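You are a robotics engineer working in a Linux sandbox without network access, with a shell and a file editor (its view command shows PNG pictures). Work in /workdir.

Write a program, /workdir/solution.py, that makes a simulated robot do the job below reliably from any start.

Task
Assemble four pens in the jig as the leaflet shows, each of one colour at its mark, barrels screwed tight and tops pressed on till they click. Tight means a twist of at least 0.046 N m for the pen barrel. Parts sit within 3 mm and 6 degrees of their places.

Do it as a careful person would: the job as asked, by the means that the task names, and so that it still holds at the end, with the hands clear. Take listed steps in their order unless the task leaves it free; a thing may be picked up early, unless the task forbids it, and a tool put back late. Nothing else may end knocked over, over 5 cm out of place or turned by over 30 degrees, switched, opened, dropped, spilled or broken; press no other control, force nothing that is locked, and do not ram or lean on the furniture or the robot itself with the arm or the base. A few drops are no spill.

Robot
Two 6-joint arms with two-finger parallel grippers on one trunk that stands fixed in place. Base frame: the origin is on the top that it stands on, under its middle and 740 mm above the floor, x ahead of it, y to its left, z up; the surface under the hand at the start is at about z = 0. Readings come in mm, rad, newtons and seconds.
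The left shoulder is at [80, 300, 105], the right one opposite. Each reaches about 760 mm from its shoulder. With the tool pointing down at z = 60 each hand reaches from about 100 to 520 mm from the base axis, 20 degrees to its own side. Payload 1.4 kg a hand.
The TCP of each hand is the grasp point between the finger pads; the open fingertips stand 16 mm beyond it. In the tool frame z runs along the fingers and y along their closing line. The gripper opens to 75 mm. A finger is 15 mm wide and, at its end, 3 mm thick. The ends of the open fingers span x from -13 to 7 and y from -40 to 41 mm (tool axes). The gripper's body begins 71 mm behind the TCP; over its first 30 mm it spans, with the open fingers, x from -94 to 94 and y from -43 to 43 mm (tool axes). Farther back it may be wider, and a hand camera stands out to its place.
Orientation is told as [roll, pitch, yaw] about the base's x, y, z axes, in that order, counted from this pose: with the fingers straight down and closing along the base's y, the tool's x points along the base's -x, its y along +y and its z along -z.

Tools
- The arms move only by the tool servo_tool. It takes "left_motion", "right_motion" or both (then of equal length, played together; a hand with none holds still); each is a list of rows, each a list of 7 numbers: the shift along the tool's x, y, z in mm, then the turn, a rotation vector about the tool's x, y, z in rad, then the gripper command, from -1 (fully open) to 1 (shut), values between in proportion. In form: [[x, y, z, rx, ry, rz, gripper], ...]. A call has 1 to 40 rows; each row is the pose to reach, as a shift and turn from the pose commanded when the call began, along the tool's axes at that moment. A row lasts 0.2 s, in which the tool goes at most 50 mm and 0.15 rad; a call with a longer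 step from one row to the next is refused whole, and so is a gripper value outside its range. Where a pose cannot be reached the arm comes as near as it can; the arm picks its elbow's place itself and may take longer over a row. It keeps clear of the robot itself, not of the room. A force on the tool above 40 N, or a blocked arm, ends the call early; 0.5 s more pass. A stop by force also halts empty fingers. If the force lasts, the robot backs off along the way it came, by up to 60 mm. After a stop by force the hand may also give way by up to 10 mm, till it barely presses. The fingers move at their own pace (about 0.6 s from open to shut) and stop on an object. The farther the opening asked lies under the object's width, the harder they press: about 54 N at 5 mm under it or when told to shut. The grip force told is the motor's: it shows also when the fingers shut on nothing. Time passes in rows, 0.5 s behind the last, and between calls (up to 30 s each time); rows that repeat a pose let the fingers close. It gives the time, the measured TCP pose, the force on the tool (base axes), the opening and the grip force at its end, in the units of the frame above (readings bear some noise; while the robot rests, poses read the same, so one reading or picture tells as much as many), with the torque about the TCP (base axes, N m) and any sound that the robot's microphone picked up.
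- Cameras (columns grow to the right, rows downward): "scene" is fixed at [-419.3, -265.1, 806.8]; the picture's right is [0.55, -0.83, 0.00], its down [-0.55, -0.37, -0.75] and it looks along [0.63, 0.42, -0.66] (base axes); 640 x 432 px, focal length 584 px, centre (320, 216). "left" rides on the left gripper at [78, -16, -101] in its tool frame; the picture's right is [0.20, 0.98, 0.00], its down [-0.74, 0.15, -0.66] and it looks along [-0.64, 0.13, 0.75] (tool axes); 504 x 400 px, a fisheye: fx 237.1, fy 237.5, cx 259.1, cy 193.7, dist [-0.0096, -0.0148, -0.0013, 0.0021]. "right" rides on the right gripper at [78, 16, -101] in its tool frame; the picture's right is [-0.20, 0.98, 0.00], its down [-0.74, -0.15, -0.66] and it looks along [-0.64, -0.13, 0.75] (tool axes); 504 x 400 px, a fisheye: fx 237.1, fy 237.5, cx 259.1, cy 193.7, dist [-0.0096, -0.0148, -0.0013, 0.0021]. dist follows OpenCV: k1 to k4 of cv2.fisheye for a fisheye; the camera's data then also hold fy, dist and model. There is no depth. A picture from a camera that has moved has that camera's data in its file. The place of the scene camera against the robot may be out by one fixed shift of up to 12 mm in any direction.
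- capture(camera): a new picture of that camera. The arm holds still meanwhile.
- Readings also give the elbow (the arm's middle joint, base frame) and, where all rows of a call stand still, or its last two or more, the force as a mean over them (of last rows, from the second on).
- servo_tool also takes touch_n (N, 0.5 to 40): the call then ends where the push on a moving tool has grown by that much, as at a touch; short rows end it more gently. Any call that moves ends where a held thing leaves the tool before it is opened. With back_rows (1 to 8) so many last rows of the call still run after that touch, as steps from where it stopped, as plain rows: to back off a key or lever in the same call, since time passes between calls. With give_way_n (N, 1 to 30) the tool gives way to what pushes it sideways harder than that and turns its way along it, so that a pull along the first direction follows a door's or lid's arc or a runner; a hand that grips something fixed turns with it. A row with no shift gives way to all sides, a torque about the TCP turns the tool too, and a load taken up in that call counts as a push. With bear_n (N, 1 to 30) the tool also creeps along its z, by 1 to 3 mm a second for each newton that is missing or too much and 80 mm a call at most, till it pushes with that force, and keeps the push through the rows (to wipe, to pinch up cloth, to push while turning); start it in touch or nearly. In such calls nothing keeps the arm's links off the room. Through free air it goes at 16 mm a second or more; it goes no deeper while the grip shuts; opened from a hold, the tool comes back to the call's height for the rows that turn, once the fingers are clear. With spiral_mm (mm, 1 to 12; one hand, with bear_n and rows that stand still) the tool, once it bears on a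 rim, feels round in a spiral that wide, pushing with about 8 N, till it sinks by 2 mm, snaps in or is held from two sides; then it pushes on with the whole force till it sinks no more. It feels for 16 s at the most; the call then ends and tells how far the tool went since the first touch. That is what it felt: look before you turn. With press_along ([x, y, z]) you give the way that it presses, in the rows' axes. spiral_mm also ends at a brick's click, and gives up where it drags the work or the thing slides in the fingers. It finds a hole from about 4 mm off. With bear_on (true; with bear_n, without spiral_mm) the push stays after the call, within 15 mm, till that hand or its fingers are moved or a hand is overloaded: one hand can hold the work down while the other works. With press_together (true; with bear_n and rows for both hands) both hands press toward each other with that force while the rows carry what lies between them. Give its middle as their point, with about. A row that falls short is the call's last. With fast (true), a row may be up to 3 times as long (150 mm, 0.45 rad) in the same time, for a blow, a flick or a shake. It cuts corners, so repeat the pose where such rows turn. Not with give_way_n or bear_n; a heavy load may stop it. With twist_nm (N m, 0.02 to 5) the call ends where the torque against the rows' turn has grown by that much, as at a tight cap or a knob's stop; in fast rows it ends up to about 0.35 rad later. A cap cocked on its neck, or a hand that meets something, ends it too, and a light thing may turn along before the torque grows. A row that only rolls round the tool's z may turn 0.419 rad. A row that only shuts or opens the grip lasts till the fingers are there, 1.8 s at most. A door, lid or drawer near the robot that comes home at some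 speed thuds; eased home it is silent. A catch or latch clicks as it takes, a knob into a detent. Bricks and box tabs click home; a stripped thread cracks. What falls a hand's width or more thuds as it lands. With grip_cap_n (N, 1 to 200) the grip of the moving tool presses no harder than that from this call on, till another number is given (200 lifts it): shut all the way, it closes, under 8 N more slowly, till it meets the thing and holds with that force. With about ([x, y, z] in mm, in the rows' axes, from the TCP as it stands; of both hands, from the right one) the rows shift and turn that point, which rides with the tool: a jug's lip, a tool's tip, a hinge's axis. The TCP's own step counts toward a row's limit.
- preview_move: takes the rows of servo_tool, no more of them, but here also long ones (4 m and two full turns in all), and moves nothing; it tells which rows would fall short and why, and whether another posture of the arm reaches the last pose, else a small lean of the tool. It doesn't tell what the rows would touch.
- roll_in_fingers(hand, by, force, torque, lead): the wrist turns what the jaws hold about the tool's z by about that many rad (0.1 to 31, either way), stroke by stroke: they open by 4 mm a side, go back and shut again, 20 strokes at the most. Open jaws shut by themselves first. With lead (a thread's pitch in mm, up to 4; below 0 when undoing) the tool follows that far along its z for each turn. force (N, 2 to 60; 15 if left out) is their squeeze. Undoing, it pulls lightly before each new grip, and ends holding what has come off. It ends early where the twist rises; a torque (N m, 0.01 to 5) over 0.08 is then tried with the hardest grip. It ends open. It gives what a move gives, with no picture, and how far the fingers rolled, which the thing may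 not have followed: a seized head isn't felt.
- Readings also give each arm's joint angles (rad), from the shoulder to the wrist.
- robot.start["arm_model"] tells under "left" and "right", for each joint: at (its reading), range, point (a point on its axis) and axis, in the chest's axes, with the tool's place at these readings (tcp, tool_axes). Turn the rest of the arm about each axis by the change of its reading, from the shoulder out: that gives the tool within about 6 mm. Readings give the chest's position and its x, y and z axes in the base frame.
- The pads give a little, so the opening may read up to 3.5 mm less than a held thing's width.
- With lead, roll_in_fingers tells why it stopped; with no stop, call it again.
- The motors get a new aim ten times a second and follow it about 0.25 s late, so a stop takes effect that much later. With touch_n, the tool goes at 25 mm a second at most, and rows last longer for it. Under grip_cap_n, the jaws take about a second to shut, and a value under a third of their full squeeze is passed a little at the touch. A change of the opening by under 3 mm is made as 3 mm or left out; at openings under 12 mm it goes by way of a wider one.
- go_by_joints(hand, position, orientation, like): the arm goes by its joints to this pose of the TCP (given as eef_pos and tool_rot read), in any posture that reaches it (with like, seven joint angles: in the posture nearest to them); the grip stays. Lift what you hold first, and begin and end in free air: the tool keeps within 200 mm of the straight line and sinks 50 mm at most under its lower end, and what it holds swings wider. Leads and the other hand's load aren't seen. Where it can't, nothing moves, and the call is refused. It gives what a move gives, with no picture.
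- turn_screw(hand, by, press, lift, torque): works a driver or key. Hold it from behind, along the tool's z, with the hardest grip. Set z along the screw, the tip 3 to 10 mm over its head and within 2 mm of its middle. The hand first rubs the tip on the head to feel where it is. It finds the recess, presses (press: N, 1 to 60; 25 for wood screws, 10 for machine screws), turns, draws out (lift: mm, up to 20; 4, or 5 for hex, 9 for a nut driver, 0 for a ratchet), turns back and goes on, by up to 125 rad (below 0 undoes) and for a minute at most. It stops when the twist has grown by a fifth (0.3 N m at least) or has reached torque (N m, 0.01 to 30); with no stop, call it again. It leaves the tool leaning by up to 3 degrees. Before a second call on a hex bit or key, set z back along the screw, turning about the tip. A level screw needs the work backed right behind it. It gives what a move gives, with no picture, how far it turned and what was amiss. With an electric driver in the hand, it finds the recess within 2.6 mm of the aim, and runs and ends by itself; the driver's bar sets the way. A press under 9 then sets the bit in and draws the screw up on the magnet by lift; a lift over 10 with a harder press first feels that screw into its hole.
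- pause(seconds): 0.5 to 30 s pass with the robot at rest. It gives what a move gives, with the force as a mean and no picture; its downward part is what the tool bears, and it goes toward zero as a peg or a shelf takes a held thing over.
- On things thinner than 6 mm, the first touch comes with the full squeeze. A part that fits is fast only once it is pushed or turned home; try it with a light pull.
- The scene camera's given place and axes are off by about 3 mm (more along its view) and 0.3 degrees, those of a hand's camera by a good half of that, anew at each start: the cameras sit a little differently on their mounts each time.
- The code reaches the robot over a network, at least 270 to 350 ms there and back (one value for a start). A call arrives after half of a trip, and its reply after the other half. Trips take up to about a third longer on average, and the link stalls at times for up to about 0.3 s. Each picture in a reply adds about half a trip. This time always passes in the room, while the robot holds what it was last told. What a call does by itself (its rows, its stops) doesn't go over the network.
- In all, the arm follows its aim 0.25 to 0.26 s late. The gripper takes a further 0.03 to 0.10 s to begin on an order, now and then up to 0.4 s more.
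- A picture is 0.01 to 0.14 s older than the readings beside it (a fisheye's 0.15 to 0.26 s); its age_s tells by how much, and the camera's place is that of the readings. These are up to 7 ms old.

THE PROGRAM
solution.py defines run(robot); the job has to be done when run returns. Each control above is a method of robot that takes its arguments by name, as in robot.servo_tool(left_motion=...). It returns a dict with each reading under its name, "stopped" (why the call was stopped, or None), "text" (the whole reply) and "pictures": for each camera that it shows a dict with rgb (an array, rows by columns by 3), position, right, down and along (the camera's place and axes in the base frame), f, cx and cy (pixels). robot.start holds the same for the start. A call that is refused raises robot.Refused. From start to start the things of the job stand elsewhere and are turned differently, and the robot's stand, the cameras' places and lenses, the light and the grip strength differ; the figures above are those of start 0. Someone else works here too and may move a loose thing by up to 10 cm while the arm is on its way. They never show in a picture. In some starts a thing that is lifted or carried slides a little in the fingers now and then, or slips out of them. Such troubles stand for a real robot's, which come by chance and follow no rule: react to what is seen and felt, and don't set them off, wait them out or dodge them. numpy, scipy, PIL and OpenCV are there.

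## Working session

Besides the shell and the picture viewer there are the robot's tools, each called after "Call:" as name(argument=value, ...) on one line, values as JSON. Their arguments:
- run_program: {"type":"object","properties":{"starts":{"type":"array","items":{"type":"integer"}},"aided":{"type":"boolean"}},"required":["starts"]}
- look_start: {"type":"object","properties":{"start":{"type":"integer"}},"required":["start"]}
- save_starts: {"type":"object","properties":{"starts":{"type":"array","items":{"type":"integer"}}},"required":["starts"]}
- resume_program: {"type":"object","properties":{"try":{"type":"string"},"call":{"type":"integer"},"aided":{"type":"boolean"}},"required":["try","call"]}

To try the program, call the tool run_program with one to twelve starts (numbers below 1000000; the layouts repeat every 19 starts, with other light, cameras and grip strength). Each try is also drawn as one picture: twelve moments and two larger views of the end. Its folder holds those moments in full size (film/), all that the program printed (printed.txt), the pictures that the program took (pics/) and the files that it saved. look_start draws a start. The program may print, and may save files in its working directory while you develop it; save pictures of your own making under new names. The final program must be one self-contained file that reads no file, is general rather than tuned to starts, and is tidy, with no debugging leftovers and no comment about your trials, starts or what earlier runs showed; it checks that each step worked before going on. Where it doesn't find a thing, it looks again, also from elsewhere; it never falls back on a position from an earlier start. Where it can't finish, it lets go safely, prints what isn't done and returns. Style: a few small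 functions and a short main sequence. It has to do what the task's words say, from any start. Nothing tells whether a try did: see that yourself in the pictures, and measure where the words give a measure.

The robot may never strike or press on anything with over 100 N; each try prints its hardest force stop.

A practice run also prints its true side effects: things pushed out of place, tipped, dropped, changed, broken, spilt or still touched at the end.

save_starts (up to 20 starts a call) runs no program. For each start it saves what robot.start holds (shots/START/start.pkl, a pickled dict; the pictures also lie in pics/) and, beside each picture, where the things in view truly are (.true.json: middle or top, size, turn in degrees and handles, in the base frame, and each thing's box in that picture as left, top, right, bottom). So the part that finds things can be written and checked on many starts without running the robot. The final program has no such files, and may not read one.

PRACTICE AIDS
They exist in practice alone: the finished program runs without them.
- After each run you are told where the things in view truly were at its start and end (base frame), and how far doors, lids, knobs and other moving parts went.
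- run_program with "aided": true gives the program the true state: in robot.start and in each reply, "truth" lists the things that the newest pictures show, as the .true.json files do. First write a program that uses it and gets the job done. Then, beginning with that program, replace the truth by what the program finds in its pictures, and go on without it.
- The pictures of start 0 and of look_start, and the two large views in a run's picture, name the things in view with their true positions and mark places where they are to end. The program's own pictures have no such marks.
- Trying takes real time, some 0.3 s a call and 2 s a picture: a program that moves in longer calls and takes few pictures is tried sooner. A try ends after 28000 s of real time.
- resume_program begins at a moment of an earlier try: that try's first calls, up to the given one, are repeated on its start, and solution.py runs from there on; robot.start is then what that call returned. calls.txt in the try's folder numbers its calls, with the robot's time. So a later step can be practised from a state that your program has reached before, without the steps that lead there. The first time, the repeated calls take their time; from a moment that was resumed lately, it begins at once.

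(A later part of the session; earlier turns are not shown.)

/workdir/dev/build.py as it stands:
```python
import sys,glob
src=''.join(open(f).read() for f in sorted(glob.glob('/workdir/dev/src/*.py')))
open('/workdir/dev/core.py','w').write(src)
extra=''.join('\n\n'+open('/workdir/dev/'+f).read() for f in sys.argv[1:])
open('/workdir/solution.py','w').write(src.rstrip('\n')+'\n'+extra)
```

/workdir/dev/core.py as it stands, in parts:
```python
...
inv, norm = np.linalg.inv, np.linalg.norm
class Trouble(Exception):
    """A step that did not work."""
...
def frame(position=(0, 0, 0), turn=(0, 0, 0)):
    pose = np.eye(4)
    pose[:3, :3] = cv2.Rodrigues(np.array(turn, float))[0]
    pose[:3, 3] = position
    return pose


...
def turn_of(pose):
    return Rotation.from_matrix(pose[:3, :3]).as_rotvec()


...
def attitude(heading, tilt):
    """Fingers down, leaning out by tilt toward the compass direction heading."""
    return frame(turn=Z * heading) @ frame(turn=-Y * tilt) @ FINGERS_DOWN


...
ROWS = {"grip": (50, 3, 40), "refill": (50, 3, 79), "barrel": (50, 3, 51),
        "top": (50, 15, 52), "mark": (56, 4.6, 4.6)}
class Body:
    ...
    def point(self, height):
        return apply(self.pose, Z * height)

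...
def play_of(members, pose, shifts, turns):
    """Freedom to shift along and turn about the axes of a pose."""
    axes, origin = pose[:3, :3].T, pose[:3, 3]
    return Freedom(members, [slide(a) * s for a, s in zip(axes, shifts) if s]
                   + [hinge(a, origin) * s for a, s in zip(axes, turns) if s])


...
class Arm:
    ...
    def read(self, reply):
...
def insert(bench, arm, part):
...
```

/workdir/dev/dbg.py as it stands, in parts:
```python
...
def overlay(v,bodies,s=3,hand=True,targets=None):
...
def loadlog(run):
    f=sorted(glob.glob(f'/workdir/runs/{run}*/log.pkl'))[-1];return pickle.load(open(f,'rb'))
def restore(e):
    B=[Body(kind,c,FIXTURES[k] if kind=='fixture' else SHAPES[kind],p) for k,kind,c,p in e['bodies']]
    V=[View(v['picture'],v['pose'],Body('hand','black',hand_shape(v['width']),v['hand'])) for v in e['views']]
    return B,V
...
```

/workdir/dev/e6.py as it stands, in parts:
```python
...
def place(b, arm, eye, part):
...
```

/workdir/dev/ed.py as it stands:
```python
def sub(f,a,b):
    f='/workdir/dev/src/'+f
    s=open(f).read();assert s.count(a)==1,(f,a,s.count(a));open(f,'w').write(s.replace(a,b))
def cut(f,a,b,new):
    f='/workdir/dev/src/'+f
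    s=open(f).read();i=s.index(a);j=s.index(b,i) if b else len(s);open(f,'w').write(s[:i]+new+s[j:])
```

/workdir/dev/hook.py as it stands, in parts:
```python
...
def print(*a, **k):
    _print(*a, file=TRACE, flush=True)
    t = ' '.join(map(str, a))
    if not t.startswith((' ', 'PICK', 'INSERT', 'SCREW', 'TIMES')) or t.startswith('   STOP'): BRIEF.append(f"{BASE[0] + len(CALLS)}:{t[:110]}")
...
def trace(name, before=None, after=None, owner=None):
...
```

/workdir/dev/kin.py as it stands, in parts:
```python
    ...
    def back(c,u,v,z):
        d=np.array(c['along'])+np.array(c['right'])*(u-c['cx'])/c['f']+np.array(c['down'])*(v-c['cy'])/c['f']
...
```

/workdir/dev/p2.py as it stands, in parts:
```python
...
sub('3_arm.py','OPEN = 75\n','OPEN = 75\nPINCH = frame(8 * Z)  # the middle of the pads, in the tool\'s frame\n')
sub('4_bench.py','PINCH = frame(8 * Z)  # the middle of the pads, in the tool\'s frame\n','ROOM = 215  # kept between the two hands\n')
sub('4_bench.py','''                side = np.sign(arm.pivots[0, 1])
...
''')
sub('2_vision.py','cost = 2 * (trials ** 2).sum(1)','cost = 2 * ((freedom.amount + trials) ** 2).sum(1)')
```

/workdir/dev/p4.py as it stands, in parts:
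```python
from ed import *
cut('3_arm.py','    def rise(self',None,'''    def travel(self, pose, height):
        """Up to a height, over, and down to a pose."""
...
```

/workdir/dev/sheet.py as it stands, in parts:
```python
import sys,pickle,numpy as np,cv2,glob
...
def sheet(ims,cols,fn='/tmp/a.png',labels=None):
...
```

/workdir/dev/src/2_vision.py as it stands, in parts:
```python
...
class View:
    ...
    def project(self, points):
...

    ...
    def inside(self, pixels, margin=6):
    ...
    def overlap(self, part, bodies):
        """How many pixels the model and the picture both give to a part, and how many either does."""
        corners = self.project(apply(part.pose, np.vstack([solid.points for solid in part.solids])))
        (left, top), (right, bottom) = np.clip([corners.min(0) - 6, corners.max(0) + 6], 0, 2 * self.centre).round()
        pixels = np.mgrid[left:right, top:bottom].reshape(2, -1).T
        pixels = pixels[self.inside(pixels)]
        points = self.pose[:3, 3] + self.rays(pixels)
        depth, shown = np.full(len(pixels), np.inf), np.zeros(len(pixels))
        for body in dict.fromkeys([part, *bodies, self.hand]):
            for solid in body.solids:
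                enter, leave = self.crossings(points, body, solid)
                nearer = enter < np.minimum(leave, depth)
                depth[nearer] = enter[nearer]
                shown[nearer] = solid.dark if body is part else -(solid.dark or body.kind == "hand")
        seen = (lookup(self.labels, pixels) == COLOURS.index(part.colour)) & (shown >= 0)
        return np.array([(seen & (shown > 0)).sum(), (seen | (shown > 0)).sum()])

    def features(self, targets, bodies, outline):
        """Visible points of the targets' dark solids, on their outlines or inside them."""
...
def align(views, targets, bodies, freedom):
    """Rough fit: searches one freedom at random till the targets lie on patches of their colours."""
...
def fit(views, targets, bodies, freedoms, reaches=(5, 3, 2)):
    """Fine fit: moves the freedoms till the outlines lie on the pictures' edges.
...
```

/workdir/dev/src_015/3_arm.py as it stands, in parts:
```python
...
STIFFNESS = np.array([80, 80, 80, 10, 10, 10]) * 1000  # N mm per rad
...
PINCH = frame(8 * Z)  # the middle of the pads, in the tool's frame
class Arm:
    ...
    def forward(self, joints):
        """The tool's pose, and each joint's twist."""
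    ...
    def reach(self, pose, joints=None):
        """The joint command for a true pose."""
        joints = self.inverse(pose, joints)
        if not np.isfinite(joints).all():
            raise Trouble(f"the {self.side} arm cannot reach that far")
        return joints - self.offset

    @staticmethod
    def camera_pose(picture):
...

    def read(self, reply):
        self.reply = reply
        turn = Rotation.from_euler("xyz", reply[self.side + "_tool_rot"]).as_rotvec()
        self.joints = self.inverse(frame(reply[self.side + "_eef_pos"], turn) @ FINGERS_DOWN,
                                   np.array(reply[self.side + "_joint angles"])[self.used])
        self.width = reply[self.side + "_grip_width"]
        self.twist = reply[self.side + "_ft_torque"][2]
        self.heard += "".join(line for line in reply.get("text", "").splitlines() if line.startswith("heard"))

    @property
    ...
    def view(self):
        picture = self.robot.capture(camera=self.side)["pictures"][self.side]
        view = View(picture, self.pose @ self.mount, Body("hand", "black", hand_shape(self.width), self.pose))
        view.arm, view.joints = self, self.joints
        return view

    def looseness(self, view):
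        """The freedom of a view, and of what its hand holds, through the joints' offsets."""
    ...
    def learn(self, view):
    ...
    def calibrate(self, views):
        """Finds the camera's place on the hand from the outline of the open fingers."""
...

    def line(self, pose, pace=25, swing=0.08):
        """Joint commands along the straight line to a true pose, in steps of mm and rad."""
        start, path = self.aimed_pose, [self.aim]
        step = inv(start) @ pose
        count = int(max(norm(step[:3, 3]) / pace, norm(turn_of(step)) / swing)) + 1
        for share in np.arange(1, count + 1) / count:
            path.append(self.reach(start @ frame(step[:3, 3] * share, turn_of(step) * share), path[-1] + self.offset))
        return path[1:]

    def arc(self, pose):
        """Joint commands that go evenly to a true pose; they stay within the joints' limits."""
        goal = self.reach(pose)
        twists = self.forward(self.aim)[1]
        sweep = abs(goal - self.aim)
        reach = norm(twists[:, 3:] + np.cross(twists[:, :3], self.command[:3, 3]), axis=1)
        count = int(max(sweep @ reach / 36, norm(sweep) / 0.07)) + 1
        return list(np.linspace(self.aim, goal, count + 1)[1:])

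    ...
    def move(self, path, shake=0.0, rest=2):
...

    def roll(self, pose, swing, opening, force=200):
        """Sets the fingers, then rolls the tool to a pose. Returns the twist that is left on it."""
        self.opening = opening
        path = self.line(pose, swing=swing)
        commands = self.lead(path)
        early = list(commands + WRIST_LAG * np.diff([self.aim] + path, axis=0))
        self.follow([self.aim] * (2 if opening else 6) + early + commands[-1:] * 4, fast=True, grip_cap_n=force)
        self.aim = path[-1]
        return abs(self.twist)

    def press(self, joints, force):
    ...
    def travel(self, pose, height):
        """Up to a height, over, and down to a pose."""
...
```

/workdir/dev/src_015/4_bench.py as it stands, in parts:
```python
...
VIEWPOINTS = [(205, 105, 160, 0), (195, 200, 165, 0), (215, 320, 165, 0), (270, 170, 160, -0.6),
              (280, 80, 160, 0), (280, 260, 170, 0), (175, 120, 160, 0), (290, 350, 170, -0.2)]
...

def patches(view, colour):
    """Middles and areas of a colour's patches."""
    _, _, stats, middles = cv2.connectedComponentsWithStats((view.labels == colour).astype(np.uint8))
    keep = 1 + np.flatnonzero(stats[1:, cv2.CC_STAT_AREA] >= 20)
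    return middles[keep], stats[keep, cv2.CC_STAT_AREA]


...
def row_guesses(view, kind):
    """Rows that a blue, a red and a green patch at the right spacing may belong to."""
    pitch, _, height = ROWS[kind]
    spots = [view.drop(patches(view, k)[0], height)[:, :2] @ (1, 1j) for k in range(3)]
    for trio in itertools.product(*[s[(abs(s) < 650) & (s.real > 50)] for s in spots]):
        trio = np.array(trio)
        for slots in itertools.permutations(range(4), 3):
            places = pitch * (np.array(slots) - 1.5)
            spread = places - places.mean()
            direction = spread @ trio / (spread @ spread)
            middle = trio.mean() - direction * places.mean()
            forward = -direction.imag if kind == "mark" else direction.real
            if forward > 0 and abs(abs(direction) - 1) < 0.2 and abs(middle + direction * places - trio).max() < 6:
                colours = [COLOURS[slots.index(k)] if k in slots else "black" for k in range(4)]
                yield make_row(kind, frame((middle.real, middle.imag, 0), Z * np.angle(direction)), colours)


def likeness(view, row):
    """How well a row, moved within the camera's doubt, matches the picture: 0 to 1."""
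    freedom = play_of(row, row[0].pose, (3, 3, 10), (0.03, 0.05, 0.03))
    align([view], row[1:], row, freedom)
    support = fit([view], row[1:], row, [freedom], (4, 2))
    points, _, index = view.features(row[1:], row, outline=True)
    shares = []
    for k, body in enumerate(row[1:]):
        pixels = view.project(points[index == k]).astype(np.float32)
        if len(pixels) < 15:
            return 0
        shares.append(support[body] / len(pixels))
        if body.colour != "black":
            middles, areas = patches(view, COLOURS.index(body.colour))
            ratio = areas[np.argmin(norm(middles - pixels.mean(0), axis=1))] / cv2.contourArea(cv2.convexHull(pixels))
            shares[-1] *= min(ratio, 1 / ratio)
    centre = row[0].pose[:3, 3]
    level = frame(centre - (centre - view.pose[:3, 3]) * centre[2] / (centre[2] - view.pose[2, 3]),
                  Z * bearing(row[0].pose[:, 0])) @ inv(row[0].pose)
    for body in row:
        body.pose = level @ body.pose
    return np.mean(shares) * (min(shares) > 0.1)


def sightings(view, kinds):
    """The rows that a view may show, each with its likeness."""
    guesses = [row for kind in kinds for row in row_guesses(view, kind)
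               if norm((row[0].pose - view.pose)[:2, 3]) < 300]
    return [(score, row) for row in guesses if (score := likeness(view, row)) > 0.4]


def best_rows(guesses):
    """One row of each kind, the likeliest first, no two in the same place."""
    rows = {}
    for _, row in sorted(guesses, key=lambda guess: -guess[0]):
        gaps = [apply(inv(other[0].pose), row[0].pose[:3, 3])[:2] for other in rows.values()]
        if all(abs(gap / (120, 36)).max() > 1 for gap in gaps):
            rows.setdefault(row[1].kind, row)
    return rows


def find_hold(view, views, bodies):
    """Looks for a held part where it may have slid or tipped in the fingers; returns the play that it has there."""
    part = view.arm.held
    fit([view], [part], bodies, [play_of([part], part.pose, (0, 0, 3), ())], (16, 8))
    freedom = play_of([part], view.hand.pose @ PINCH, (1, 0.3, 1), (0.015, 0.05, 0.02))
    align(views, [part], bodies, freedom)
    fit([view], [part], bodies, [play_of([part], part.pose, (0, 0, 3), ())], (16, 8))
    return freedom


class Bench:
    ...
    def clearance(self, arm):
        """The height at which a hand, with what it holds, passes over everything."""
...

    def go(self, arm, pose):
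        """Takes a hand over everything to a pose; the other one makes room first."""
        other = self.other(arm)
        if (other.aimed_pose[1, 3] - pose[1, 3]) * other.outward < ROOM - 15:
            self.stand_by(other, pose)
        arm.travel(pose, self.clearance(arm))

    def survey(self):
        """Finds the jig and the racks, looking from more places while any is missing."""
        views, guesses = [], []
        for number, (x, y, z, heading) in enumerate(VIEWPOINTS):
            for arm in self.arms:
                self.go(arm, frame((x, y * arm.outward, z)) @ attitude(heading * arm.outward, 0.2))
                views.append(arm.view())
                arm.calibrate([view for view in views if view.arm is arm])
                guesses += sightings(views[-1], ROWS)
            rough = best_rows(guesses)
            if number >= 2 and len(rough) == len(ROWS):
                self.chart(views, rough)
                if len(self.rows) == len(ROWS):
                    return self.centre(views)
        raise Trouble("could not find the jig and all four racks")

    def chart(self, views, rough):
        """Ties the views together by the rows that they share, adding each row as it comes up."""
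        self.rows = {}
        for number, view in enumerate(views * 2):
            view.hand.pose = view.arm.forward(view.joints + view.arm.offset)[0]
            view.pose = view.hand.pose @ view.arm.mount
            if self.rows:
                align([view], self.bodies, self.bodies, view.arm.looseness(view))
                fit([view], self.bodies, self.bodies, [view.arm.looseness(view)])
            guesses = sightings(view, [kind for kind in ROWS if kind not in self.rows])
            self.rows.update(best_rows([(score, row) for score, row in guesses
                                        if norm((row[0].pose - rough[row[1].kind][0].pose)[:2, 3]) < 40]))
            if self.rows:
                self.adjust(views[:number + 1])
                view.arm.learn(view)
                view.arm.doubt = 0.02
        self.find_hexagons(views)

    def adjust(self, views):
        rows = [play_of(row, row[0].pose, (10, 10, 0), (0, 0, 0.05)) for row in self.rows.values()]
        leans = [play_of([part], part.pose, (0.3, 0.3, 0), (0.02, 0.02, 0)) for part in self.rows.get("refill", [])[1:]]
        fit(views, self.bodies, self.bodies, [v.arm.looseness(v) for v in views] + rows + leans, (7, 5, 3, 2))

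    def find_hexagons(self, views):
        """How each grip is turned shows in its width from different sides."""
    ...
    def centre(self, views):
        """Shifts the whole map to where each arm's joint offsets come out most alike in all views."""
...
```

```bash
cd /workdir && cat > /tmp/g.py <<'E'
import re,glob,sys
for f in sorted(glob.glob('runs/015*/trace.txt')):
    blocks=re.split(r'(?m)^(?=PICK|INSERT|SCREW)',open(f).read())
    for b in blocks:
        if re.match(r'INSERT \w+ grip',b) and b.count('  lower')>3:
            print(f);print('\n'.join(l[:215] for l in b.splitlines() if not l.startswith(('    settle','  truth')))[:3000])
E
python3 /tmp/g.py
```

```text
runs/015_start13/trace.txt
INSERT black grip call 114 robot 273.7 real 336
  look 31 call 120 sup 43/927 miss [  1.04  -2.88 -12.8 ] lean [0.01 0.02] hold [ 3.41  0.33 21.4 ] [-0.11 -0.01] pen [0. 0.] foot 21.2 TRUE ([205.0, 255.0, 33.0], -80.0, 0, [3.0, 63.0])
  look 32 call 123 sup 55/969 miss [-0.36 -1.32 15.08] lean [-0.    0.02] hold [ 2.28  0.12 11.06] [-0.12 -0.  ] pen [0. 0.] foot 49.1 TRUE ([205.0, 255.0, 33.0], -80.0, 0, [3.0, 63.0])
  lower 24 left 0.3 off [-0.58 -0.65] F [0.8, 0.6, -0.1] w 12.7
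  lower 18 left 5.8 off [-0.34 -0.12] F [0.8, 2.3, 3.8] w 12.7
  lower 0 left 21.9 off [-0.26  0.36] F [-2.2, -2.2, 10.6] w 12.7
  lower 41 left 4.3 off [0.51 0.29] F [-1.2, -3.8, -1.9] w 12.7
  look 33 call 138 sup 53/926 miss [-2.41 -6.22  9.32] lean [0.06 0.11] hold [4.02 0.1  8.42] [-0.23  0.  ] pen [0. 0.] foot 43.3 TRUE ([205.0, 255.0, 33.0], -80.0, 0, [3.0, 63.0])
  look 34 call 141 sup 66/905 miss [-0.28 -0.27  6.55] lean [-0.    0.01] hold [3.93 0.14 7.92] [-0.25  0.  ] pen [0. 0.] foot 40.6 TRUE ([205.0, 255.0, 33.0], -80.0, 0, [3.0, 63.0])
  lower 24 left 0.1 off [ 0.2  -0.12] F [1.1, 2.7, 1.7] w 12.7
  lower 18 left 5.6 off [-0.01  0.1 ] F [0.5, 1.5, 4.3] w 12.7
  lower 0 left 22.4 off [-0.08  0.8 ] F [-1.9, -5.1, 11.1] w 12.7
  lower 41 left -2.0 off [ 1.42 -0.88] F [0.2, -2.0, -2.7] w 12.7
  look 35 call 156 sup 25/876 miss [  3.26  -0.5  -13.55] lean [-0.04  0.  ] hold [ 8.03 -1.33 26.46] [-0.23  0.04] pen [0. 0.] foot 20.5 TRUE ([205.0, 255.0, 33.0], -80.0, 0, [3.0, 63.0])
  look 36 call 159 sup 25/952 miss [-1.35 -3.21  7.64] lean [0.01 0.04] hold [ 8.71 -1.34 23.6 ] [-0.27  0.04] pen [0. 0.] foot 41.6 TRUE ([205.0, 255.0, 33.0], -80.0, 0, [3.0, 63.0])
  look 37 call 162 sup 26/965 miss [-2.01 -4.35 10.71] lean [0.03 0.05] hold [ 9.59 -1.15 18.95] [-0.33  0.04] pen [0. 0.] foot 44.7 TRUE ([205.0, 255.0, 33.0], -80.0, 0, [3.0, 63.0])
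  look 38 call 165 sup 32/966 miss [-2.83 -4.67 10.93] lean [0.03 0.05] hold [10.02 -0.94 13.63] [-0.39  0.03] pen [0. 0.] foot 44.9 TRUE ([205.0, 255.0, 33.0], -80.0, 0, [3.0, 63.0])
  look 39 call 168 sup 38/1003 miss [-4.88 -7.12 13.21] lean [0.08 0.13] hold [10.4  -0.42  6.81] [-0.52  0.03] pen [0. 0.] foot 47.2 TRUE ([205.0, 255.0, 33.0], -80.0, 0, [3.0, 63.0])
  look 40 call 171 sup 60/1029 miss [ -6.53 -10.18  12.51] lean [0.12 0.18] hold [10.11  0.17  1.14] [-0.69  0.01] pen [0. 0.] foot 46.5 TRUE ([205.0, 255.0, 33.0], -80.0, 0, [3.0, 63.0])
black grip: the hand does not come to rest over its pen
  lower 48 left 0.1 off [-2.05 -0.93] F [1.3, 1.3, 0.7] w 12.7
Traceback (most recent call last):
  File "solution.py", line 1217, in run
    try: _run(Spy(robot))
         ~~~~^^^^^^^^^^^^
  File "solution.py", line 1089, in run
    step(bench, bench.part(kind, colour))
    ~~~~^^^^^^^^^^^^^^^^^^^^^^^^^^^^^^^^^
  File "solution.py", line 1052, in add
    raise Trouble("it would not go in")
<run_path>.Trouble: it would not go in
CRASH Trouble('it would not go in')
TIMES {'servo_tool': [94, 361.7360644340515, 1610], 'capture'
runs/015_start4/trace.txt
INSERT black grip call 21 robot 70.0 real 123
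  look 3 call 27 sup 43/885 miss [-2.55 -1.3  15.23] lean [0.02 0.  ] hold [-1.6  -0.2  -0.83] [-0.22  0.01] pen [0. 0.] foot 49.2 TRUE ([278.0, -115.0, 79.0], -67.0, 1, [49.0, 109.0])
  look 4 call 30 sup 41/887 miss [ 0.19 -0.72  2.95] lean [ 0.01 -0.01] hold [-2.18 -0.18 -0.7 ] [-0.24  0.01] pen [0. 0.] foot 37.0 TRUE ([280.0, -115.0, 67.0], -66.0, 1, [37.0, 97.0])
  lower 24 left -3.9 off [-0.66  1.31] F [0.9, -1.5, -0.3] w 13.6
  lower 18 left -1.5 off [-0.42 -0.38] F [4.3, -9.3, 3.8] w 13.6
  lower 0 left 15.0 off [-0.06 -0.53] F [-1.4, 4.9, 1.5] w 13.6
  look 5 call 43 sup 2/735 miss [ -0.38  -3.78 -30.33] lean [0.01 0.02] hold [-1.96 -0.24 -0.42] [-0.24  0.01] pen [0. 0.] foot 3.7 TRUE ([280.0, -114.0, 35.0], -96.0, 0, [5.0, 65.0])
  lower 41 left 5.4 off [0.98 0.7 ] F [2.1, -3.9, 2.7] w 13.6
  look 6 call 47 sup 43/908 miss [-3.6   4.51 12.31] lean [ 0.03 -0.05] hold [-0.79 -0.09 -0.81] [-0.3   0.01] pen [0. 0.] foot 46.3 TRUE ([277.0, -111.0, 77.0], -68.0, 1, [47.0, 107.0])
  look 7 call 51 sup 41/895 miss [ 0.45 -0.1   3.37] lean [0.01 0.  ] hold [-0.86 -0.04 -1.2 ] [-0.3   0.02] pen [0. 0.] foot 37.4 TRUE ([280.0, -114.0, 68.0], -68.0, 3, [38.0, 98.0])
  lower 24 left -4.3 off [-1.27  1.51] F [-0.5, 2.1, -2.5] w 13.3
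  lower 18 left -2.1 off [-0.76  0.19] F [2.4, -5.4, 0.3] w 13.3
  lower 0 left 14.8 off [0.29 0.93] F [-1.5, 1.0, 3.5] w 13.3
  look 8 call 61 sup 1/687 miss [  0.6   -2.78 -28.17] lean [0.01 0.01] hold [-0.36 -0.01 -1.34] [-0.31  0.01] pen [0. 0.] foot 5.8 TRUE ([280.0, -114.0, 38.0], -97.0, 1, [7.0, 68.0])
  lower 41 left -1.3 off [0.36 0.29] F [3.8, -5.9, 2.4] w 12.2
  look 9 call 65 sup 43/888 miss [-4.2   4.68  5.84] lean [ 0.02 -0.06] hold [ 0.47  0.13 -1.77] [-0.37  0.  ] pen [0. 0.] foot 39.8 TRUE ([276.0, -111.0, 71.0], -85.0, 1, [40.0, 101.0])
  look 10 call 68 sup 43/884 miss [0.34 1.02 3.76] lean [ 0.   -0.01] hold [ 0.32  0.12 -2.12] [-0.38  0.  ] pen [0. 0.] foot 37.8 TRUE ([280.0, -114.0, 68.0], -85.0, 4, [38.0, 99.0])
  lower 24 left -3.6 off [0.26 1.7 ] F [0.4, -1.8, -2.2] w 12.2
  lower 18 left -1.6 off [-0.25  2.06] F [-0.6, 0.9, -1.9] w 12.2
  lower 0 left 9.5 off [0.28 1.31] F [-1.4, 1.7, 1.8] w 12.2
  look 11 call 77 sup 4/842 miss [  1.37   0.47 -25.25] lean [-0.   -0.02] hold [ 0.2   0.32 -3.01] [-0.39 -0.01] pen [0. 0.] foot 8.7 TRUE ([280.0, -114.0, 38.0], -84.0, 1, [8.0, 68.0])
  lower 41 left -0.4 off [ 0.24 -0.85] F [0.9, -3.8, -0.1] w 12.2
  look 12 call 81 sup 45/877 miss [-1.14  2.89  1.99] lean [ 0.03 -0.04] hold [ 0.98  0.2  -2.16] [-0.43  0.  ] pen [0. 0.] foot 36.0 TRUE ([279.0, -112.0, 67.0], -94.0, 1, [36.0, 97.0])
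  look 13 call 85 sup 44/850 miss [-0.65 -0.57  6.7 ] lean [ 0. -0.] hold [ 1.11  0.2  -1.98] [-0.44  0.  ] pen [0. 0.] foot 40.7 TRUE ([279.0, -115.0, 71.0], -94.0, 4, [41.0, 102.0])
  lower 24 left -0.6 off [-1.29  0.7 ] F [0.0, 0.9, -2.1] w 12.2
  lower 18 left 0.8 off [-1.17  0.17] F [-0.3, 0.6, -1.3] w 12.2
  lower 0 left 
runs/015_start4/trace.txt
INSERT black grip call 96 robot 302.2 real 377
  look 16 call 100 sup 43/861 miss [-1.09  2.61  9.29] lean [ 0.01 -0.01] hold [ 1.05  0.19 -2.14] [-0.45  0.  ] pen [0. 0.] foot 43.3 TRUE ([279.0, -112.0, 74.0], -91.0, 4, [43.0, 104.0])
  look 17 call 103 sup 44/857 miss [-1.94  0.38  4.9 ] lean [ 0. -0.] hold [ 1.14  0.18 -1.96] [-0.45  0.  ] pen [0. 0.] foot 38.9 TRUE ([278.0, -114.0, 70.0], -91.0, 4, [39.0, 100.0])
  lower 24 left 2.5 off [-1.39 -0.36] F [-2.4, 2.9, -1.3] w 12.2
  lower 18 left 5.8 off [-1.23 -0.62] F [0.4, -1.2, 1.3] w 12.2
  lower 0 left 7.0 off [-0.97  0.4 ] F [-2.0, 1.4, 0.4] w 11.9
  look 18 call 108 sup 5/787 miss [  0.53   0.65 -26.89] lean [-0. -0.] hold [ 1.34  0.32 -2.07] [-0.45 -0.  ] pen [0. 0.] foot 7.1 TRUE ([280.0, -114.0, 38.0], -91.0, 5, [7.0, 68.0])
  lower 41 left -2.7 off [1.08 0.1 ] F [-1.2, 2.5, -2.8] w 11.9
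  look 19 call 112 sup 46/861 miss [-0.37 -0.38  7.16] lean [0.   0.01] hold [ 1.15  0.17 -1.86] [-0.45  0.  ] pen [0. 0.] foot 41.2 TRUE ([279.0, -115.0, 72.0], -90.0, 5, [41.0, 103.0])
  lower 24 left 5.4 off [-0.94 -0.34] F [-0.5, -0.9, 0.6] w 11.9
  lower 24 left 4.2 off [-0.6  -1.46] F [-1.0, 3.9, -0.3] w 11.9
  lower 18 left 7.0 off [-0.42 -0.61] F [0.2, 0.7, 1.1] w 11.9
  lower 0 left 5.8 off [-1.45  0.5 ] F [-1.0, 3.3, -1.2] w 11.9
  look 20 call 118 sup 2/789 miss [  1.06  -0.04 -28.08] lean [-0.01  0.01] hold [ 1.02  0.33 -1.8 ] [-0.45 -0.  ] pen [0. 0.] foot 5.9 TRUE ([280.0, -114.0, 37.0], -90.0, 5, [6.0, 67.0])
    grip (36,) 36.0 0.0
runs/015_start5/trace.txt
INSERT red grip call 87 robot 251.0 real 371
  look 15 call 94 sup 46/1176 miss [-2.19 -2.02 15.96] lean [-0.01  0.  ] hold [ 0.85 -0.06  1.04] [-0.1 -0. ] pen [0. 0.] foot 50.0 TRUE ([278.0, -5.0, 80.0], -90.0, 0, [50.0, 110.0])
  look 16 call 97 sup 48/1149 miss [0.86 0.56 6.91] lean [-0. -0.] hold [ 0.79 -0.1   1.17] [-0.1 -0. ] pen [0. 0.] foot 40.9 TRUE ([281.0, -2.0, 71.0], -91.0, 0, [41.0, 101.0])
  lower 24 left -0.6 off [-0.23  1.16] F [-0.6, 1.3, -1.7] w 12.1
  lower 18 left -0.1 off [-0.3   0.67] F [-0.4, 1.0, 0.1] w 12.1
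  lower 0 left 3.3 off [-0.48  0.09] F [-3.0, 4.4, -1.4] w 12.1
  look 17 call 102 sup 2/964 miss [ -0.1    0.77 -26.76] lean [-0.  0.] hold [ 0.67 -0.06 -1.88] [-0.1 -0. ] pen [0. 0.] foot 7.2 TRUE ([280.0, -2.0, 34.0], -91.0, 0, [4.0, 64.0])
  lower 41 left 1.1 off [ 0.14 -0.2 ] F [2.9, -2.7, 0.6] w 12.1
  look 18 call 106 sup 44/1122 miss [-0.42 -0.48  3.31] lean [ 0.01 -0.02] hold [ 0.55 -0.08  0.6 ] [-0.13 -0.  ] pen [0. 0.] foot 37.3 TRUE ([280.0, -4.0, 67.0], -91.0, 1, [37.0, 97.0])
  lower 24 left -2.7 off [-0.28 -0.24] F [-0.6, 0.2, -1.9] w 12.1
  lower 18 left -1.2 off [-0.38  0.17] F [-1.8, 0.7, -1.7] w 12.1
  lower 0 left 4.3 off [-0.46  0.31] F [-3.1, 4.3, 0.1] w 12.1
  look 19 call 111 sup 2/952 miss [ -0.     0.79 -27.24] lean [-0.01  0.  ] hold [ 0.47 -0.05 -1.4 ] [-0.13 -0.  ] pen [0. 0.] foot 6.8 TRUE ([280.0, -2.0, 34.0], -91.0, 1, [4.0, 64.0])
    grip (36,) 36.3 0.0
```

```bash
cd /workdir/dev && cat > /tmp/e2.py <<'E'
import sys;sys.path.insert(0,'/workdir/dev')
from ed import *
# ---- arm
sub('3_arm.py','''        return joints - self.offset

    @staticmethod''','''        return np.clip(joints - self.offset, self.limits[0] + 0.03, self.limits[1] - 0.03)

    @staticmethod''')
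sub('3_arm.py','''    def read(self, reply):
        self.reply = reply
''','''    def listen(self, reply):
        self.heard += "".join(line for line in reply.get("text", "").splitlines() if line.startswith("heard"))
        return reply

    def read(self, reply):
        self.reply = self.listen(reply)
''')
sub('3_arm.py','''        self.twist = reply[self.side + "_ft_torque"][2]
        self.heard += "".join(line for line in reply.get("text", "").splitlines() if line.startswith("heard"))
''','')
sub('3_arm.py','picture = self.robot.capture(camera=self.side)["pictures"][self.side]','picture = self.listen(self.robot.capture(camera=self.side))["pictures"][self.side]')
cut('3_arm.py','    def line(self','    def arc(','''    def through(self, poses):
        """Joint commands for a series of true poses."""
        path = [self.aim]
        for pose in poses:
            path.append(self.reach(pose, path[-1] + self.offset))
        return path[1:]

    def line(self, pose, pace=25, swing=0.08):
        """Joint commands along the straight line to a true pose, in steps of mm and rad."""
        start = self.aimed_pose
        step = inv(start) @ pose
        count = int(max(norm(step[:3, 3]) / pace, norm(turn_of(step)) / swing)) + 1
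        return self.through(start @ frame(step[:3, 3] * share, turn_of(step) * share)
                            for share in np.arange(1, count + 1) / count)

''')
sub('3_arm.py','''rolls the tool to a pose. Returns the twist that is left on it."""''','''rolls the tool to a pose. Returns the twist that holds the last joint back."""''')
sub('3_arm.py','''        return abs(self.twist)
''','''        return (STIFFNESS * (self.aim - self.joints) * np.sign(path[-1] - path[0]))[5] / 1000
''')
sub('3_arm.py','''    def roll(self''','''    def lift(self, height, pace):
        self.move(self.line(frame(height * Z) @ self.aimed_pose, pace), rest=1)

    def roll(self''')
# ---- bench
cut('4_bench.py','def likeness(','    centre = row[0]','''def likeness(view, row):
    """How well a row, moved within the camera's doubt, matches the picture: 0 to 1."""
    freedom = play_of(row, row[0].pose, (3, 3, 10), (0.03, 0.05, 0.03))
    align([view], row[1:], row, freedom)
    support = fit([view], row[1:], row, [freedom], (4, 2))
    counts = np.bincount(view.features(row[1:], row, outline=True)[2], minlength=4)
    shares = [support[body] / max(count, 15) * view.overlap(body, row) for body, count in zip(row[1:], counts)]
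''')
sub('4_bench.py','(min(shares) > 0.1)','(min(shares) > 0.08)')
sub('4_bench.py','likeness(view, row)) > 0.4]','likeness(view, row)) > 0.32]')
sub('2_vision.py','"""How many pixels the model and the picture both give to a part, and how many either does."""','"""Of the pixels that the model or the picture gives to a part, the share that both do."""')
sub('2_vision.py','return np.array([(seen & (shown > 0)).sum(), (seen | (shown > 0)).sum()])','return (seen & (shown > 0)).sum() / max((seen | (shown > 0)).sum(), 1)')
sub('4_bench.py','''def patches(view, colour):
    """Middles and areas of a colour's patches."""''','''def patches(view, colour):
    """The middles of a colour's patches."""''')
sub('4_bench.py','''    keep = 1 + np.flatnonzero(stats[1:, cv2.CC_STAT_AREA] >= 20)
    return middles[keep], stats[keep, cv2.CC_STAT_AREA]
''','''    return middles[1:][stats[1:, cv2.CC_STAT_AREA] >= 20]
''')
sub('4_bench.py','patches(view, k)[0]','patches(view, k)')
sub('4_bench.py','''def best_rows(guesses):
    """One row of each kind, the likeliest first, no two in the same place."""
    rows = {}
''','''def best_rows(guesses, known=()):
    """Adds to the known rows one of each other kind, the likeliest first, no two in the same place."""
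    rows = dict(known)
''')
cut('4_bench.py','    def survey(self','    def adjust(','''    def survey(self):
        """Finds the jig and the racks, looking from more places while any is missing."""
        views = []
        for number, (x, y, z, heading) in enumerate(VIEWPOINTS):
            for arm in self.arms:
                self.go(arm, frame((x, y * arm.outward, z)) @ attitude(heading * arm.outward, 0.2))
                views.append(arm.view())
                arm.calibrate([view for view in views if view.arm is arm])
            if number >= 2 and self.chart(views):
                self.find_hexagons(views)
                return self.centre(views)
        raise Trouble("could not find the jig and all four racks")

    def chart(self, views):
        """Ties the views together by the rows that they share, adding each row as it comes up."""
        rough = best_rows([guess for view in views for guess in sightings(view, ROWS)])
        self.rows = {}
        for number, view in enumerate(views * 2):
            view.hand.pose = view.arm.forward(view.joints + view.arm.offset)[0]
            view.pose = view.hand.pose @ view.arm.mount
            if self.rows:
                align([view], self.bodies, self.bodies, view.arm.looseness(view))
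                fit([view], self.bodies, self.bodies, [view.arm.looseness(view)])
            guesses = [(score, row) for score, row in sightings(view, [kind for kind in rough if kind not in self.rows])
                       if norm((row[0].pose - rough[row[1].kind][0].pose)[:2, 3]) < 40]
            self.rows = best_rows(guesses, self.rows)
            if self.rows:
                self.adjust(views[:number + 1])
                view.arm.learn(view)
                view.arm.doubt = 0.02
        return len(self.rows) == len(ROWS)

''')
sub('4_bench.py','''    def go(self''','''    def park(self, arm):
        arm.travel(frame((240, 280 * arm.outward, 190)) @ attitude(0, 0.3), self.clearance(arm))

    def go(self''')
sub('4_bench.py','''def find_hold(view, views, bodies):
    """Looks for a held part where it may have slid or tipped in the fingers; returns the play that it has there."""
    part = view.arm.held
    fit([view], [part], bodies, [play_of([part], part.pose, (0, 0, 3), ())], (16, 8))
    freedom = play_of([part], view.hand.pose @ PINCH, (1, 0.3, 1), (0.015, 0.05, 0.02))
    align(views, [part], bodies, freedom)
    fit([view], [part], bodies, [play_of([part], part.pose, (0, 0, 3), ())], (16, 8))
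    return freedom
''','''def find_height(views, part, bodies):
    """Looks for a part along its own axis; returns the play that it has there."""
    fit(views, [part], bodies, [play_of([part], part.pose, (0, 0, 3), ())], (16, 8))
    return play_of([part], part.pose, (0, 0, 3), ())


def find_hold(view, views, bodies):
    """Looks for a held part where it may have slid or tipped in the fingers; returns the play that it has there."""
    part = view.arm.held
    find_height([view], part, bodies)
    freedom = play_of([part], view.hand.pose @ PINCH, (1, 0.3, 1), (0.015, 0.05, 0.02))
    align(views, [part], bodies, freedom)
    find_height([view], part, bodies)
    return freedom
''')
E
python3 /tmp/e2.py; grep -n "is_home\|foot" ../runs/015_start2/trace.txt | sed -n 1,40p | cut -c1-220
```

```text
18:  look 1 call 21 sup 30/841 miss [ 5.3   0.75 35.05] foot 3.0 lean [ 0. -0.] off [  6.  -3.  -7. -30.  21.  39.] TRUE ([305.0, 155.0, 33.0], -60.0, 0, [3.0, 63.0])
20:  look 2 call 23 sup 28/724 miss [-1.04 -0.89 -0.72] foot 3.0 lean [0. 0.] off [  5.  -2.  -9. -27.  23.  39.] TRUE ([305.0, 155.0, 33.0], -60.0, 0, [3.0, 63.0])
23:  look 3 call 31 sup 38/885 miss [-3.87  0.75 10.94] lean [ 0.01 -0.02] hold [-1.36  0.01 -1.67] [-0.26  0.  ] pen [0. 0.] foot 44.9 TRUE ([276.0, -114.0, 75.0], -91.0, 1, [45.0, 105.0])
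25:  look 4 call 34 sup 37/911 miss [2.52 1.93 2.35] lean [ 0.01 -0.02] hold [-1.32  0.01 -1.43] [-0.28  0.  ] pen [0. 0.] foot 36.4 TRUE ([283.0, -113.0, 67.0], -90.0, 0, [37.0, 97.0])
27:  look 5 call 37 sup 41/897 miss [-0.51 -0.04  4.83] lean [ 0.   -0.02] hold [-1.6   0.01 -1.74] [-0.29 -0.  ] pen [0. 0.] foot 38.8 TRUE ([279.0, -115.0, 69.0], -90.0, 1, [39.0, 99.0])
31:  look 6 call 42 sup 2/776 miss [  0.49  -0.03 -28.05] lean [-0.01  0.01] hold [-1.79  0.02 -1.69] [-0.28 -0.  ] pen [0. 0.] foot 5.9 TRUE ([280.0, -114.0, 36.0], -90.0, 2, [6.0, 66.0])
35:  look 7 call 48 sup 21/575 miss [ 5.39  1.21 41.51] foot 3.0 lean [ 0. -0.] off [  5.   7. -21. -22.  18.  42.] TRUE ([405.0, 155.0, 33.0], -70.0, 0, [3.0, 63.0])
37:  look 8 call 50 sup 25/430 miss [-1.26  0.77 -0.18] foot 3.0 lean [ 0. -0.] off [  5.   8. -19. -23.  17.  40.] TRUE ([405.0, 155.0, 33.0], -70.0, 0, [3.0, 63.0])
40:  look 9 call 58 sup 35/1070 miss [-3.66  1.06 14.62] lean [ 0.01 -0.03] hold [-0.49  0.03 -0.3 ] [-0.13 -0.  ] pen [0. 0.] foot 48.6 TRUE ([276.0, -58.0, 78.0], -100.0, 3, [48.0, 109.0])
42:  look 10 call 61 sup 41/1071 miss [1.19 1.3  4.98] lean [ 0.   -0.01] hold [-0.53  0.09 -0.14] [-0.15 -0.  ] pen [0. 0.] foot 39.0 TRUE ([281.0, -57.0, 69.0], -99.0, 1, [39.0, 99.0])
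46:  look 11 call 66 sup 0/899 miss [ -0.57   1.77 -30.23] lean [0. 0.] hold [-0.77  0.1  -0.11] [-0.14 -0.  ] pen [0. 0.] foot 3.8 TRUE ([280.0, -58.0, 34.0], -89.0, 3, [4.0, 64.0])
50:  look 12 call 72 sup 27/583 miss [ 3.62  0.36 38.92] foot 3.0 lean [ 0. -0.] off [  6.  -1.  -7. -32.  24.  39.] TRUE ([255.0, 155.0, 33.0], -80.0, 0, [3.0, 63.0])
52:  look 13 call 74 sup 27/459 miss [ 0.16  0.67 -0.76] foot 3.0 lean [0. 0.] off [  4.   3. -11. -28.  21.  37.] TRUE ([255.0, 155.0, 33.0], -80.0, 0, [3.0, 63.0])
55:  look 14 call 83 sup 39/1116 miss [-5.28  1.68 14.97] lean [ 0.01 -0.  ] hold [ 0.01 -0.08 -1.56] [-0.1 -0. ] pen [0. 0.] foot 49.0 TRUE ([275.0, -1.0, 79.0], -90.0, 1, [48.0, 109.0])
57:  look 15 call 86 sup 41/1105 miss [-0.86  0.51  7.79] lean [ 0.   -0.01] hold [-0.18 -0.07 -1.26] [-0.11 -0.  ] pen [0. 0.] foot 41.8 TRUE ([279.0, -2.0, 72.0], -90.0, 0, [42.0, 102.0])
61:  look 16 call 91 sup 0/937 miss [  0.06   0.32 -29.49] lean [-0.01  0.  ] hold [-0.18 -0.07 -1.26] [-0.11 -0.  ] pen [0. 0.] foot 4.5 TRUE ([280.0, -2.0, 34.0], -90.0, 1, [4.0, 65.0])
65:  look 17 call 97 sup 28/577 miss [ 1.9   1.33 33.74] foot 3.0 lean [-0. -0.] off [  9.  -1. -11. -28.  25.  45.] TRUE ([355.0, 155.0, 33.0], -90.0, 0, [3.0, 63.0])
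67:  look 18 call 99 sup 24/489 miss [-0.98  1.04 -2.14] foot 3.0 lean [-0.  0.] off [  8.   1. -10. -27.  20.  42.] TRUE ([355.0, 155.0, 33.0], -90.0, 0, [3.0, 63.0])
69:  look 19 call 101 sup 23/497 miss [ 0.56 -0.92  0.75] foot 3.0 lean [-0.  0.] off [  8.   1. -11. -28.  22.  44.] TRUE ([355.0, 155.0, 33.0], -90.0, 0, [3.0, 63.0])
72:  look 20 call 110 sup 43/1116 miss [-2.72  1.81 16.65] lean [ 0.01 -0.02] hold [ 0.58 -0.05  0.7 ] [-0.12 -0.  ] pen [0. 0.] foot 50.6 TRUE ([278.0, 55.0, 80.0], -91.0, 1, [50.0, 111.0])
74:  look 21 call 113 sup 40/1071 miss [0.37 0.41 4.89] lean [ 0. -0.] hold [ 0.57 -0.12 -0.53] [-0.12 -0.  ] pen [0. 0.] foot 38.9 TRUE ([281.0, 54.0, 68.0], -91.0, 1, [38.0, 99.0])
78:  look 22 call 118 sup 0/916 miss [  0.07  -0.29 -30.17] lean [0.   0.01] hold [ 0.57 -0.12 -0.53] [-0.12 -0.  ] pen [0. 0.] foot 3.8 TRUE ([280.0, 54.0, 34.0], -91.0, 1, [4.0, 64.0])
82:  look 23 call 124 sup 65/608 miss [12.47  2.57 34.6 ] foot 3.0 lean [-0.02 -0.01] off [  8.  -5.  -7. -29.  20.  41.] TRUE ([354.0, 214.0, 52.0], -90.0, 1, [3.0, 101.0])
84:  look 24 call 126 sup 62/432 miss [ 0.17  0.02 -0.35] foot 3.0 lean [-0.02 -0.01] off [  9.  -8.  -4. -30.  20.  42.] TRUE ([354.0, 214.0, 52.0], -90.0, 1, [3.0, 101.0])
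87:  look 25 call 136 sup 46/1046 miss [-5.15 -2.41 13.57] lean [ 0.02 -0.  ] hold [ 0.17 -0.27 -0.52] [-0.41 -0.  ] pen [-0.01  0.31] foot 77.6 TRUE ([276.0, -117.0, 128.0], -124.0, 1, [79.0, 177.0])
91:  look 26 call 141 sup 33/1016 miss [-0.38  2.1   2.72] lean [-0.   -0.01] hold [-0.08 -0.24 -0.35] [-0.41 -0.01] pen [ 0.74 -0.59] foot 66.7 TRUE ([280.0, -113.0, 117.0], -123.0, 0, [68.0, 166.0])
93:  look 27 call 144 sup 31/1013 miss [ 1.14 -0.51 10.17] lean [-0.01  0.01] hold [-0.13 -0.23 -0.58] [-0.4  -0.01] pen [ 0.77 -0.62] foot 74.2 TRUE ([282.0, -115.0, 124.0], -123.0, 1, [75.0, 173.0])
97:  look 28 call 149 sup 60/1011 miss [  0.13   0.02 -48.  ] lean [-0.  0.] hold [ 0.13 -0.17  0.05] [-0.41 -0.01] pen [0.83 0.96] foot 16.0 TRUE ([281.0, -113.0, 67.0], -123.0, 0, [18.0, 116.0])
101:  look 29 call 155 sup 67/806 miss [10.82  0.79 38.84] foot 3.0 lean [-0.02 -0.01] off [  9.  -6.  -5. -31.  22.  42.] TRUE ([254.0, 214.0, 52.0], -90.0, 1, [3.0, 101.0])
103:  look 30 call 157 sup 64/769 miss [ 0.18  0.42 -1.32] foot 3.0 lean [-0.02 -0.01] off [  4.  -6.  -3. -33.  17.  37.] TRUE ([254.0, 214.0, 52.0], -90.0, 1, [3.0, 101.0])
106:  look 31 call 166 sup 62/1381 miss [-4.86 -3.38  8.29] lean [ 0.03 -0.  ] hold [-0.06 -0.2  -0.48] [-0.29 -0.01] pen [-0.47  1.72] foot 72.2 TRUE ([276.0, -61.0, 122.0], -120.0, 2, [73.0, 171.0])
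108:  look 32 call 169 sup 59/1412 miss [-0.04  1.68  3.64] lean [ 0.01 -0.01] hold [-0.15 -0.17 -0.55] [-0.29 -0.  ] pen [-0.3   1.43] foot 67.6 TRUE ([280.0, -56.0, 117.0], -119.0, 1, [68.0, 166.0])
110:  look 33 call 172 sup 60/1423 miss [-0.59  0.24  3.74] lean [ 0.01 -0.02] hold [-0.55 -0.13 -0.66] [-0.3 -0. ] pen [-0.38  1.45] foot 67.7 TRUE ([280.0, -58.0, 117.0], -119.0, 1, [68.0, 166.0])
114:  look 34 call 177 sup 59/1362 miss [ -0.26   0.1  -47.07] lean [-0.  0.] hold [-0.71 -0.08 -0.4 ] [-0.3 -0. ] pen [-0.25  1.21] foot 16.9 TRUE ([279.0, -57.0, 67.0], -119.0, 1, [18.0, 116.0])
118:  look 35 call 183 sup 66/189 miss [ 7.74  0.3  35.01] foot 3.0 lean [-0.02 -0.01] off [  6.  -5.  -4. -31.  19.  44.] TRUE ([404.0, 214.0, 52.0], -90.0, 1, [3.0, 101.0])
120:  look 36 call 185 sup 63/136 miss [ 1.12  0.27 -0.69] foot 3.0 lean [-0.02 -0.01] off [  8.  -1.  -8. -30.  17.  42.] TRUE ([404.0, 214.0, 52.0], -90.0, 1, [3.0, 101.0])
123:  look 37 call 193 sup 63/1614 miss [-2.1  -0.64 15.01] lean [0.02 0.01] hold [ 0.87 -0.15  0.13] [-0.21 -0.  ] pen [-0.01  0.19] foot 79.0 TRUE ([279.0, -3.0, 129.0], -115.0, 1, [80.0, 178.0])
125:  look 38 call 196 sup 63/1617 miss [-1.85  0.52  4.11] lean [ 0.01 -0.  ] hold [ 1.09 -0.1  -0.16] [-0.21 -0.  ] pen [0.15 0.39] foot 68.1 TRUE ([279.0, -2.0, 118.0], -115.0, 1, [69.0, 167.0])
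127:  look 39 call 199 sup 62/1615 miss [-0.48 -0.15  6.77] lean [0.   0.01] hold [ 1.24 -0.06 -0.19] [-0.21  0.  ] pen [ 0.01 -0.07] foot 70.8 TRUE ([280.0, -2.0, 120.0], -115.0, 0, [71.0, 169.0])
131:  look 40 call 204 sup 60/1566 miss [ -0.17  -0.18 -46.99] lean [-0.    0.01] hold [ 0.98  0.02 -0.19] [-0.21  0.  ] pen [-0.64  1.08] foot 17.0 TRUE ([279.0, -1.0, 67.0], -115.0, 0, [18.0, 116.0])
```

```bash
cd /workdir/dev && python3 build.py && cat > /tmp/v.py <<'E'
import sys;sys.path.insert(0,'/workdir/dev')
from dbg import *
L=loadlog('015_start2')['log']
ims=[];lab=[]
for k,name,h in ((16-1,'red grip',35),(21,'blue grip',35),(36,'red grip',45),(39,'red grip',50),(38,'green grip',50)):
    e=L[k];B,V=restore(e);b=[x for x in B if str(x)==name][0]
    for v in V:
        px=v.project(b.point(h))
        if not v.inside(px[None])[0]: continue
        im=overlay(v,B+[w.hand for w in V],6);c=np.array([503,399])-px
        ims.append(cv2.getRectSubPix(np.ascontiguousarray(im),(340,560),tuple(map(float,c*6))));lab.append(f'{k} {name}')
sheet(ims[:8],4,'/tmp/a.png',lab)
E
python3 /tmp/v.py
```

```text
(no output)
```

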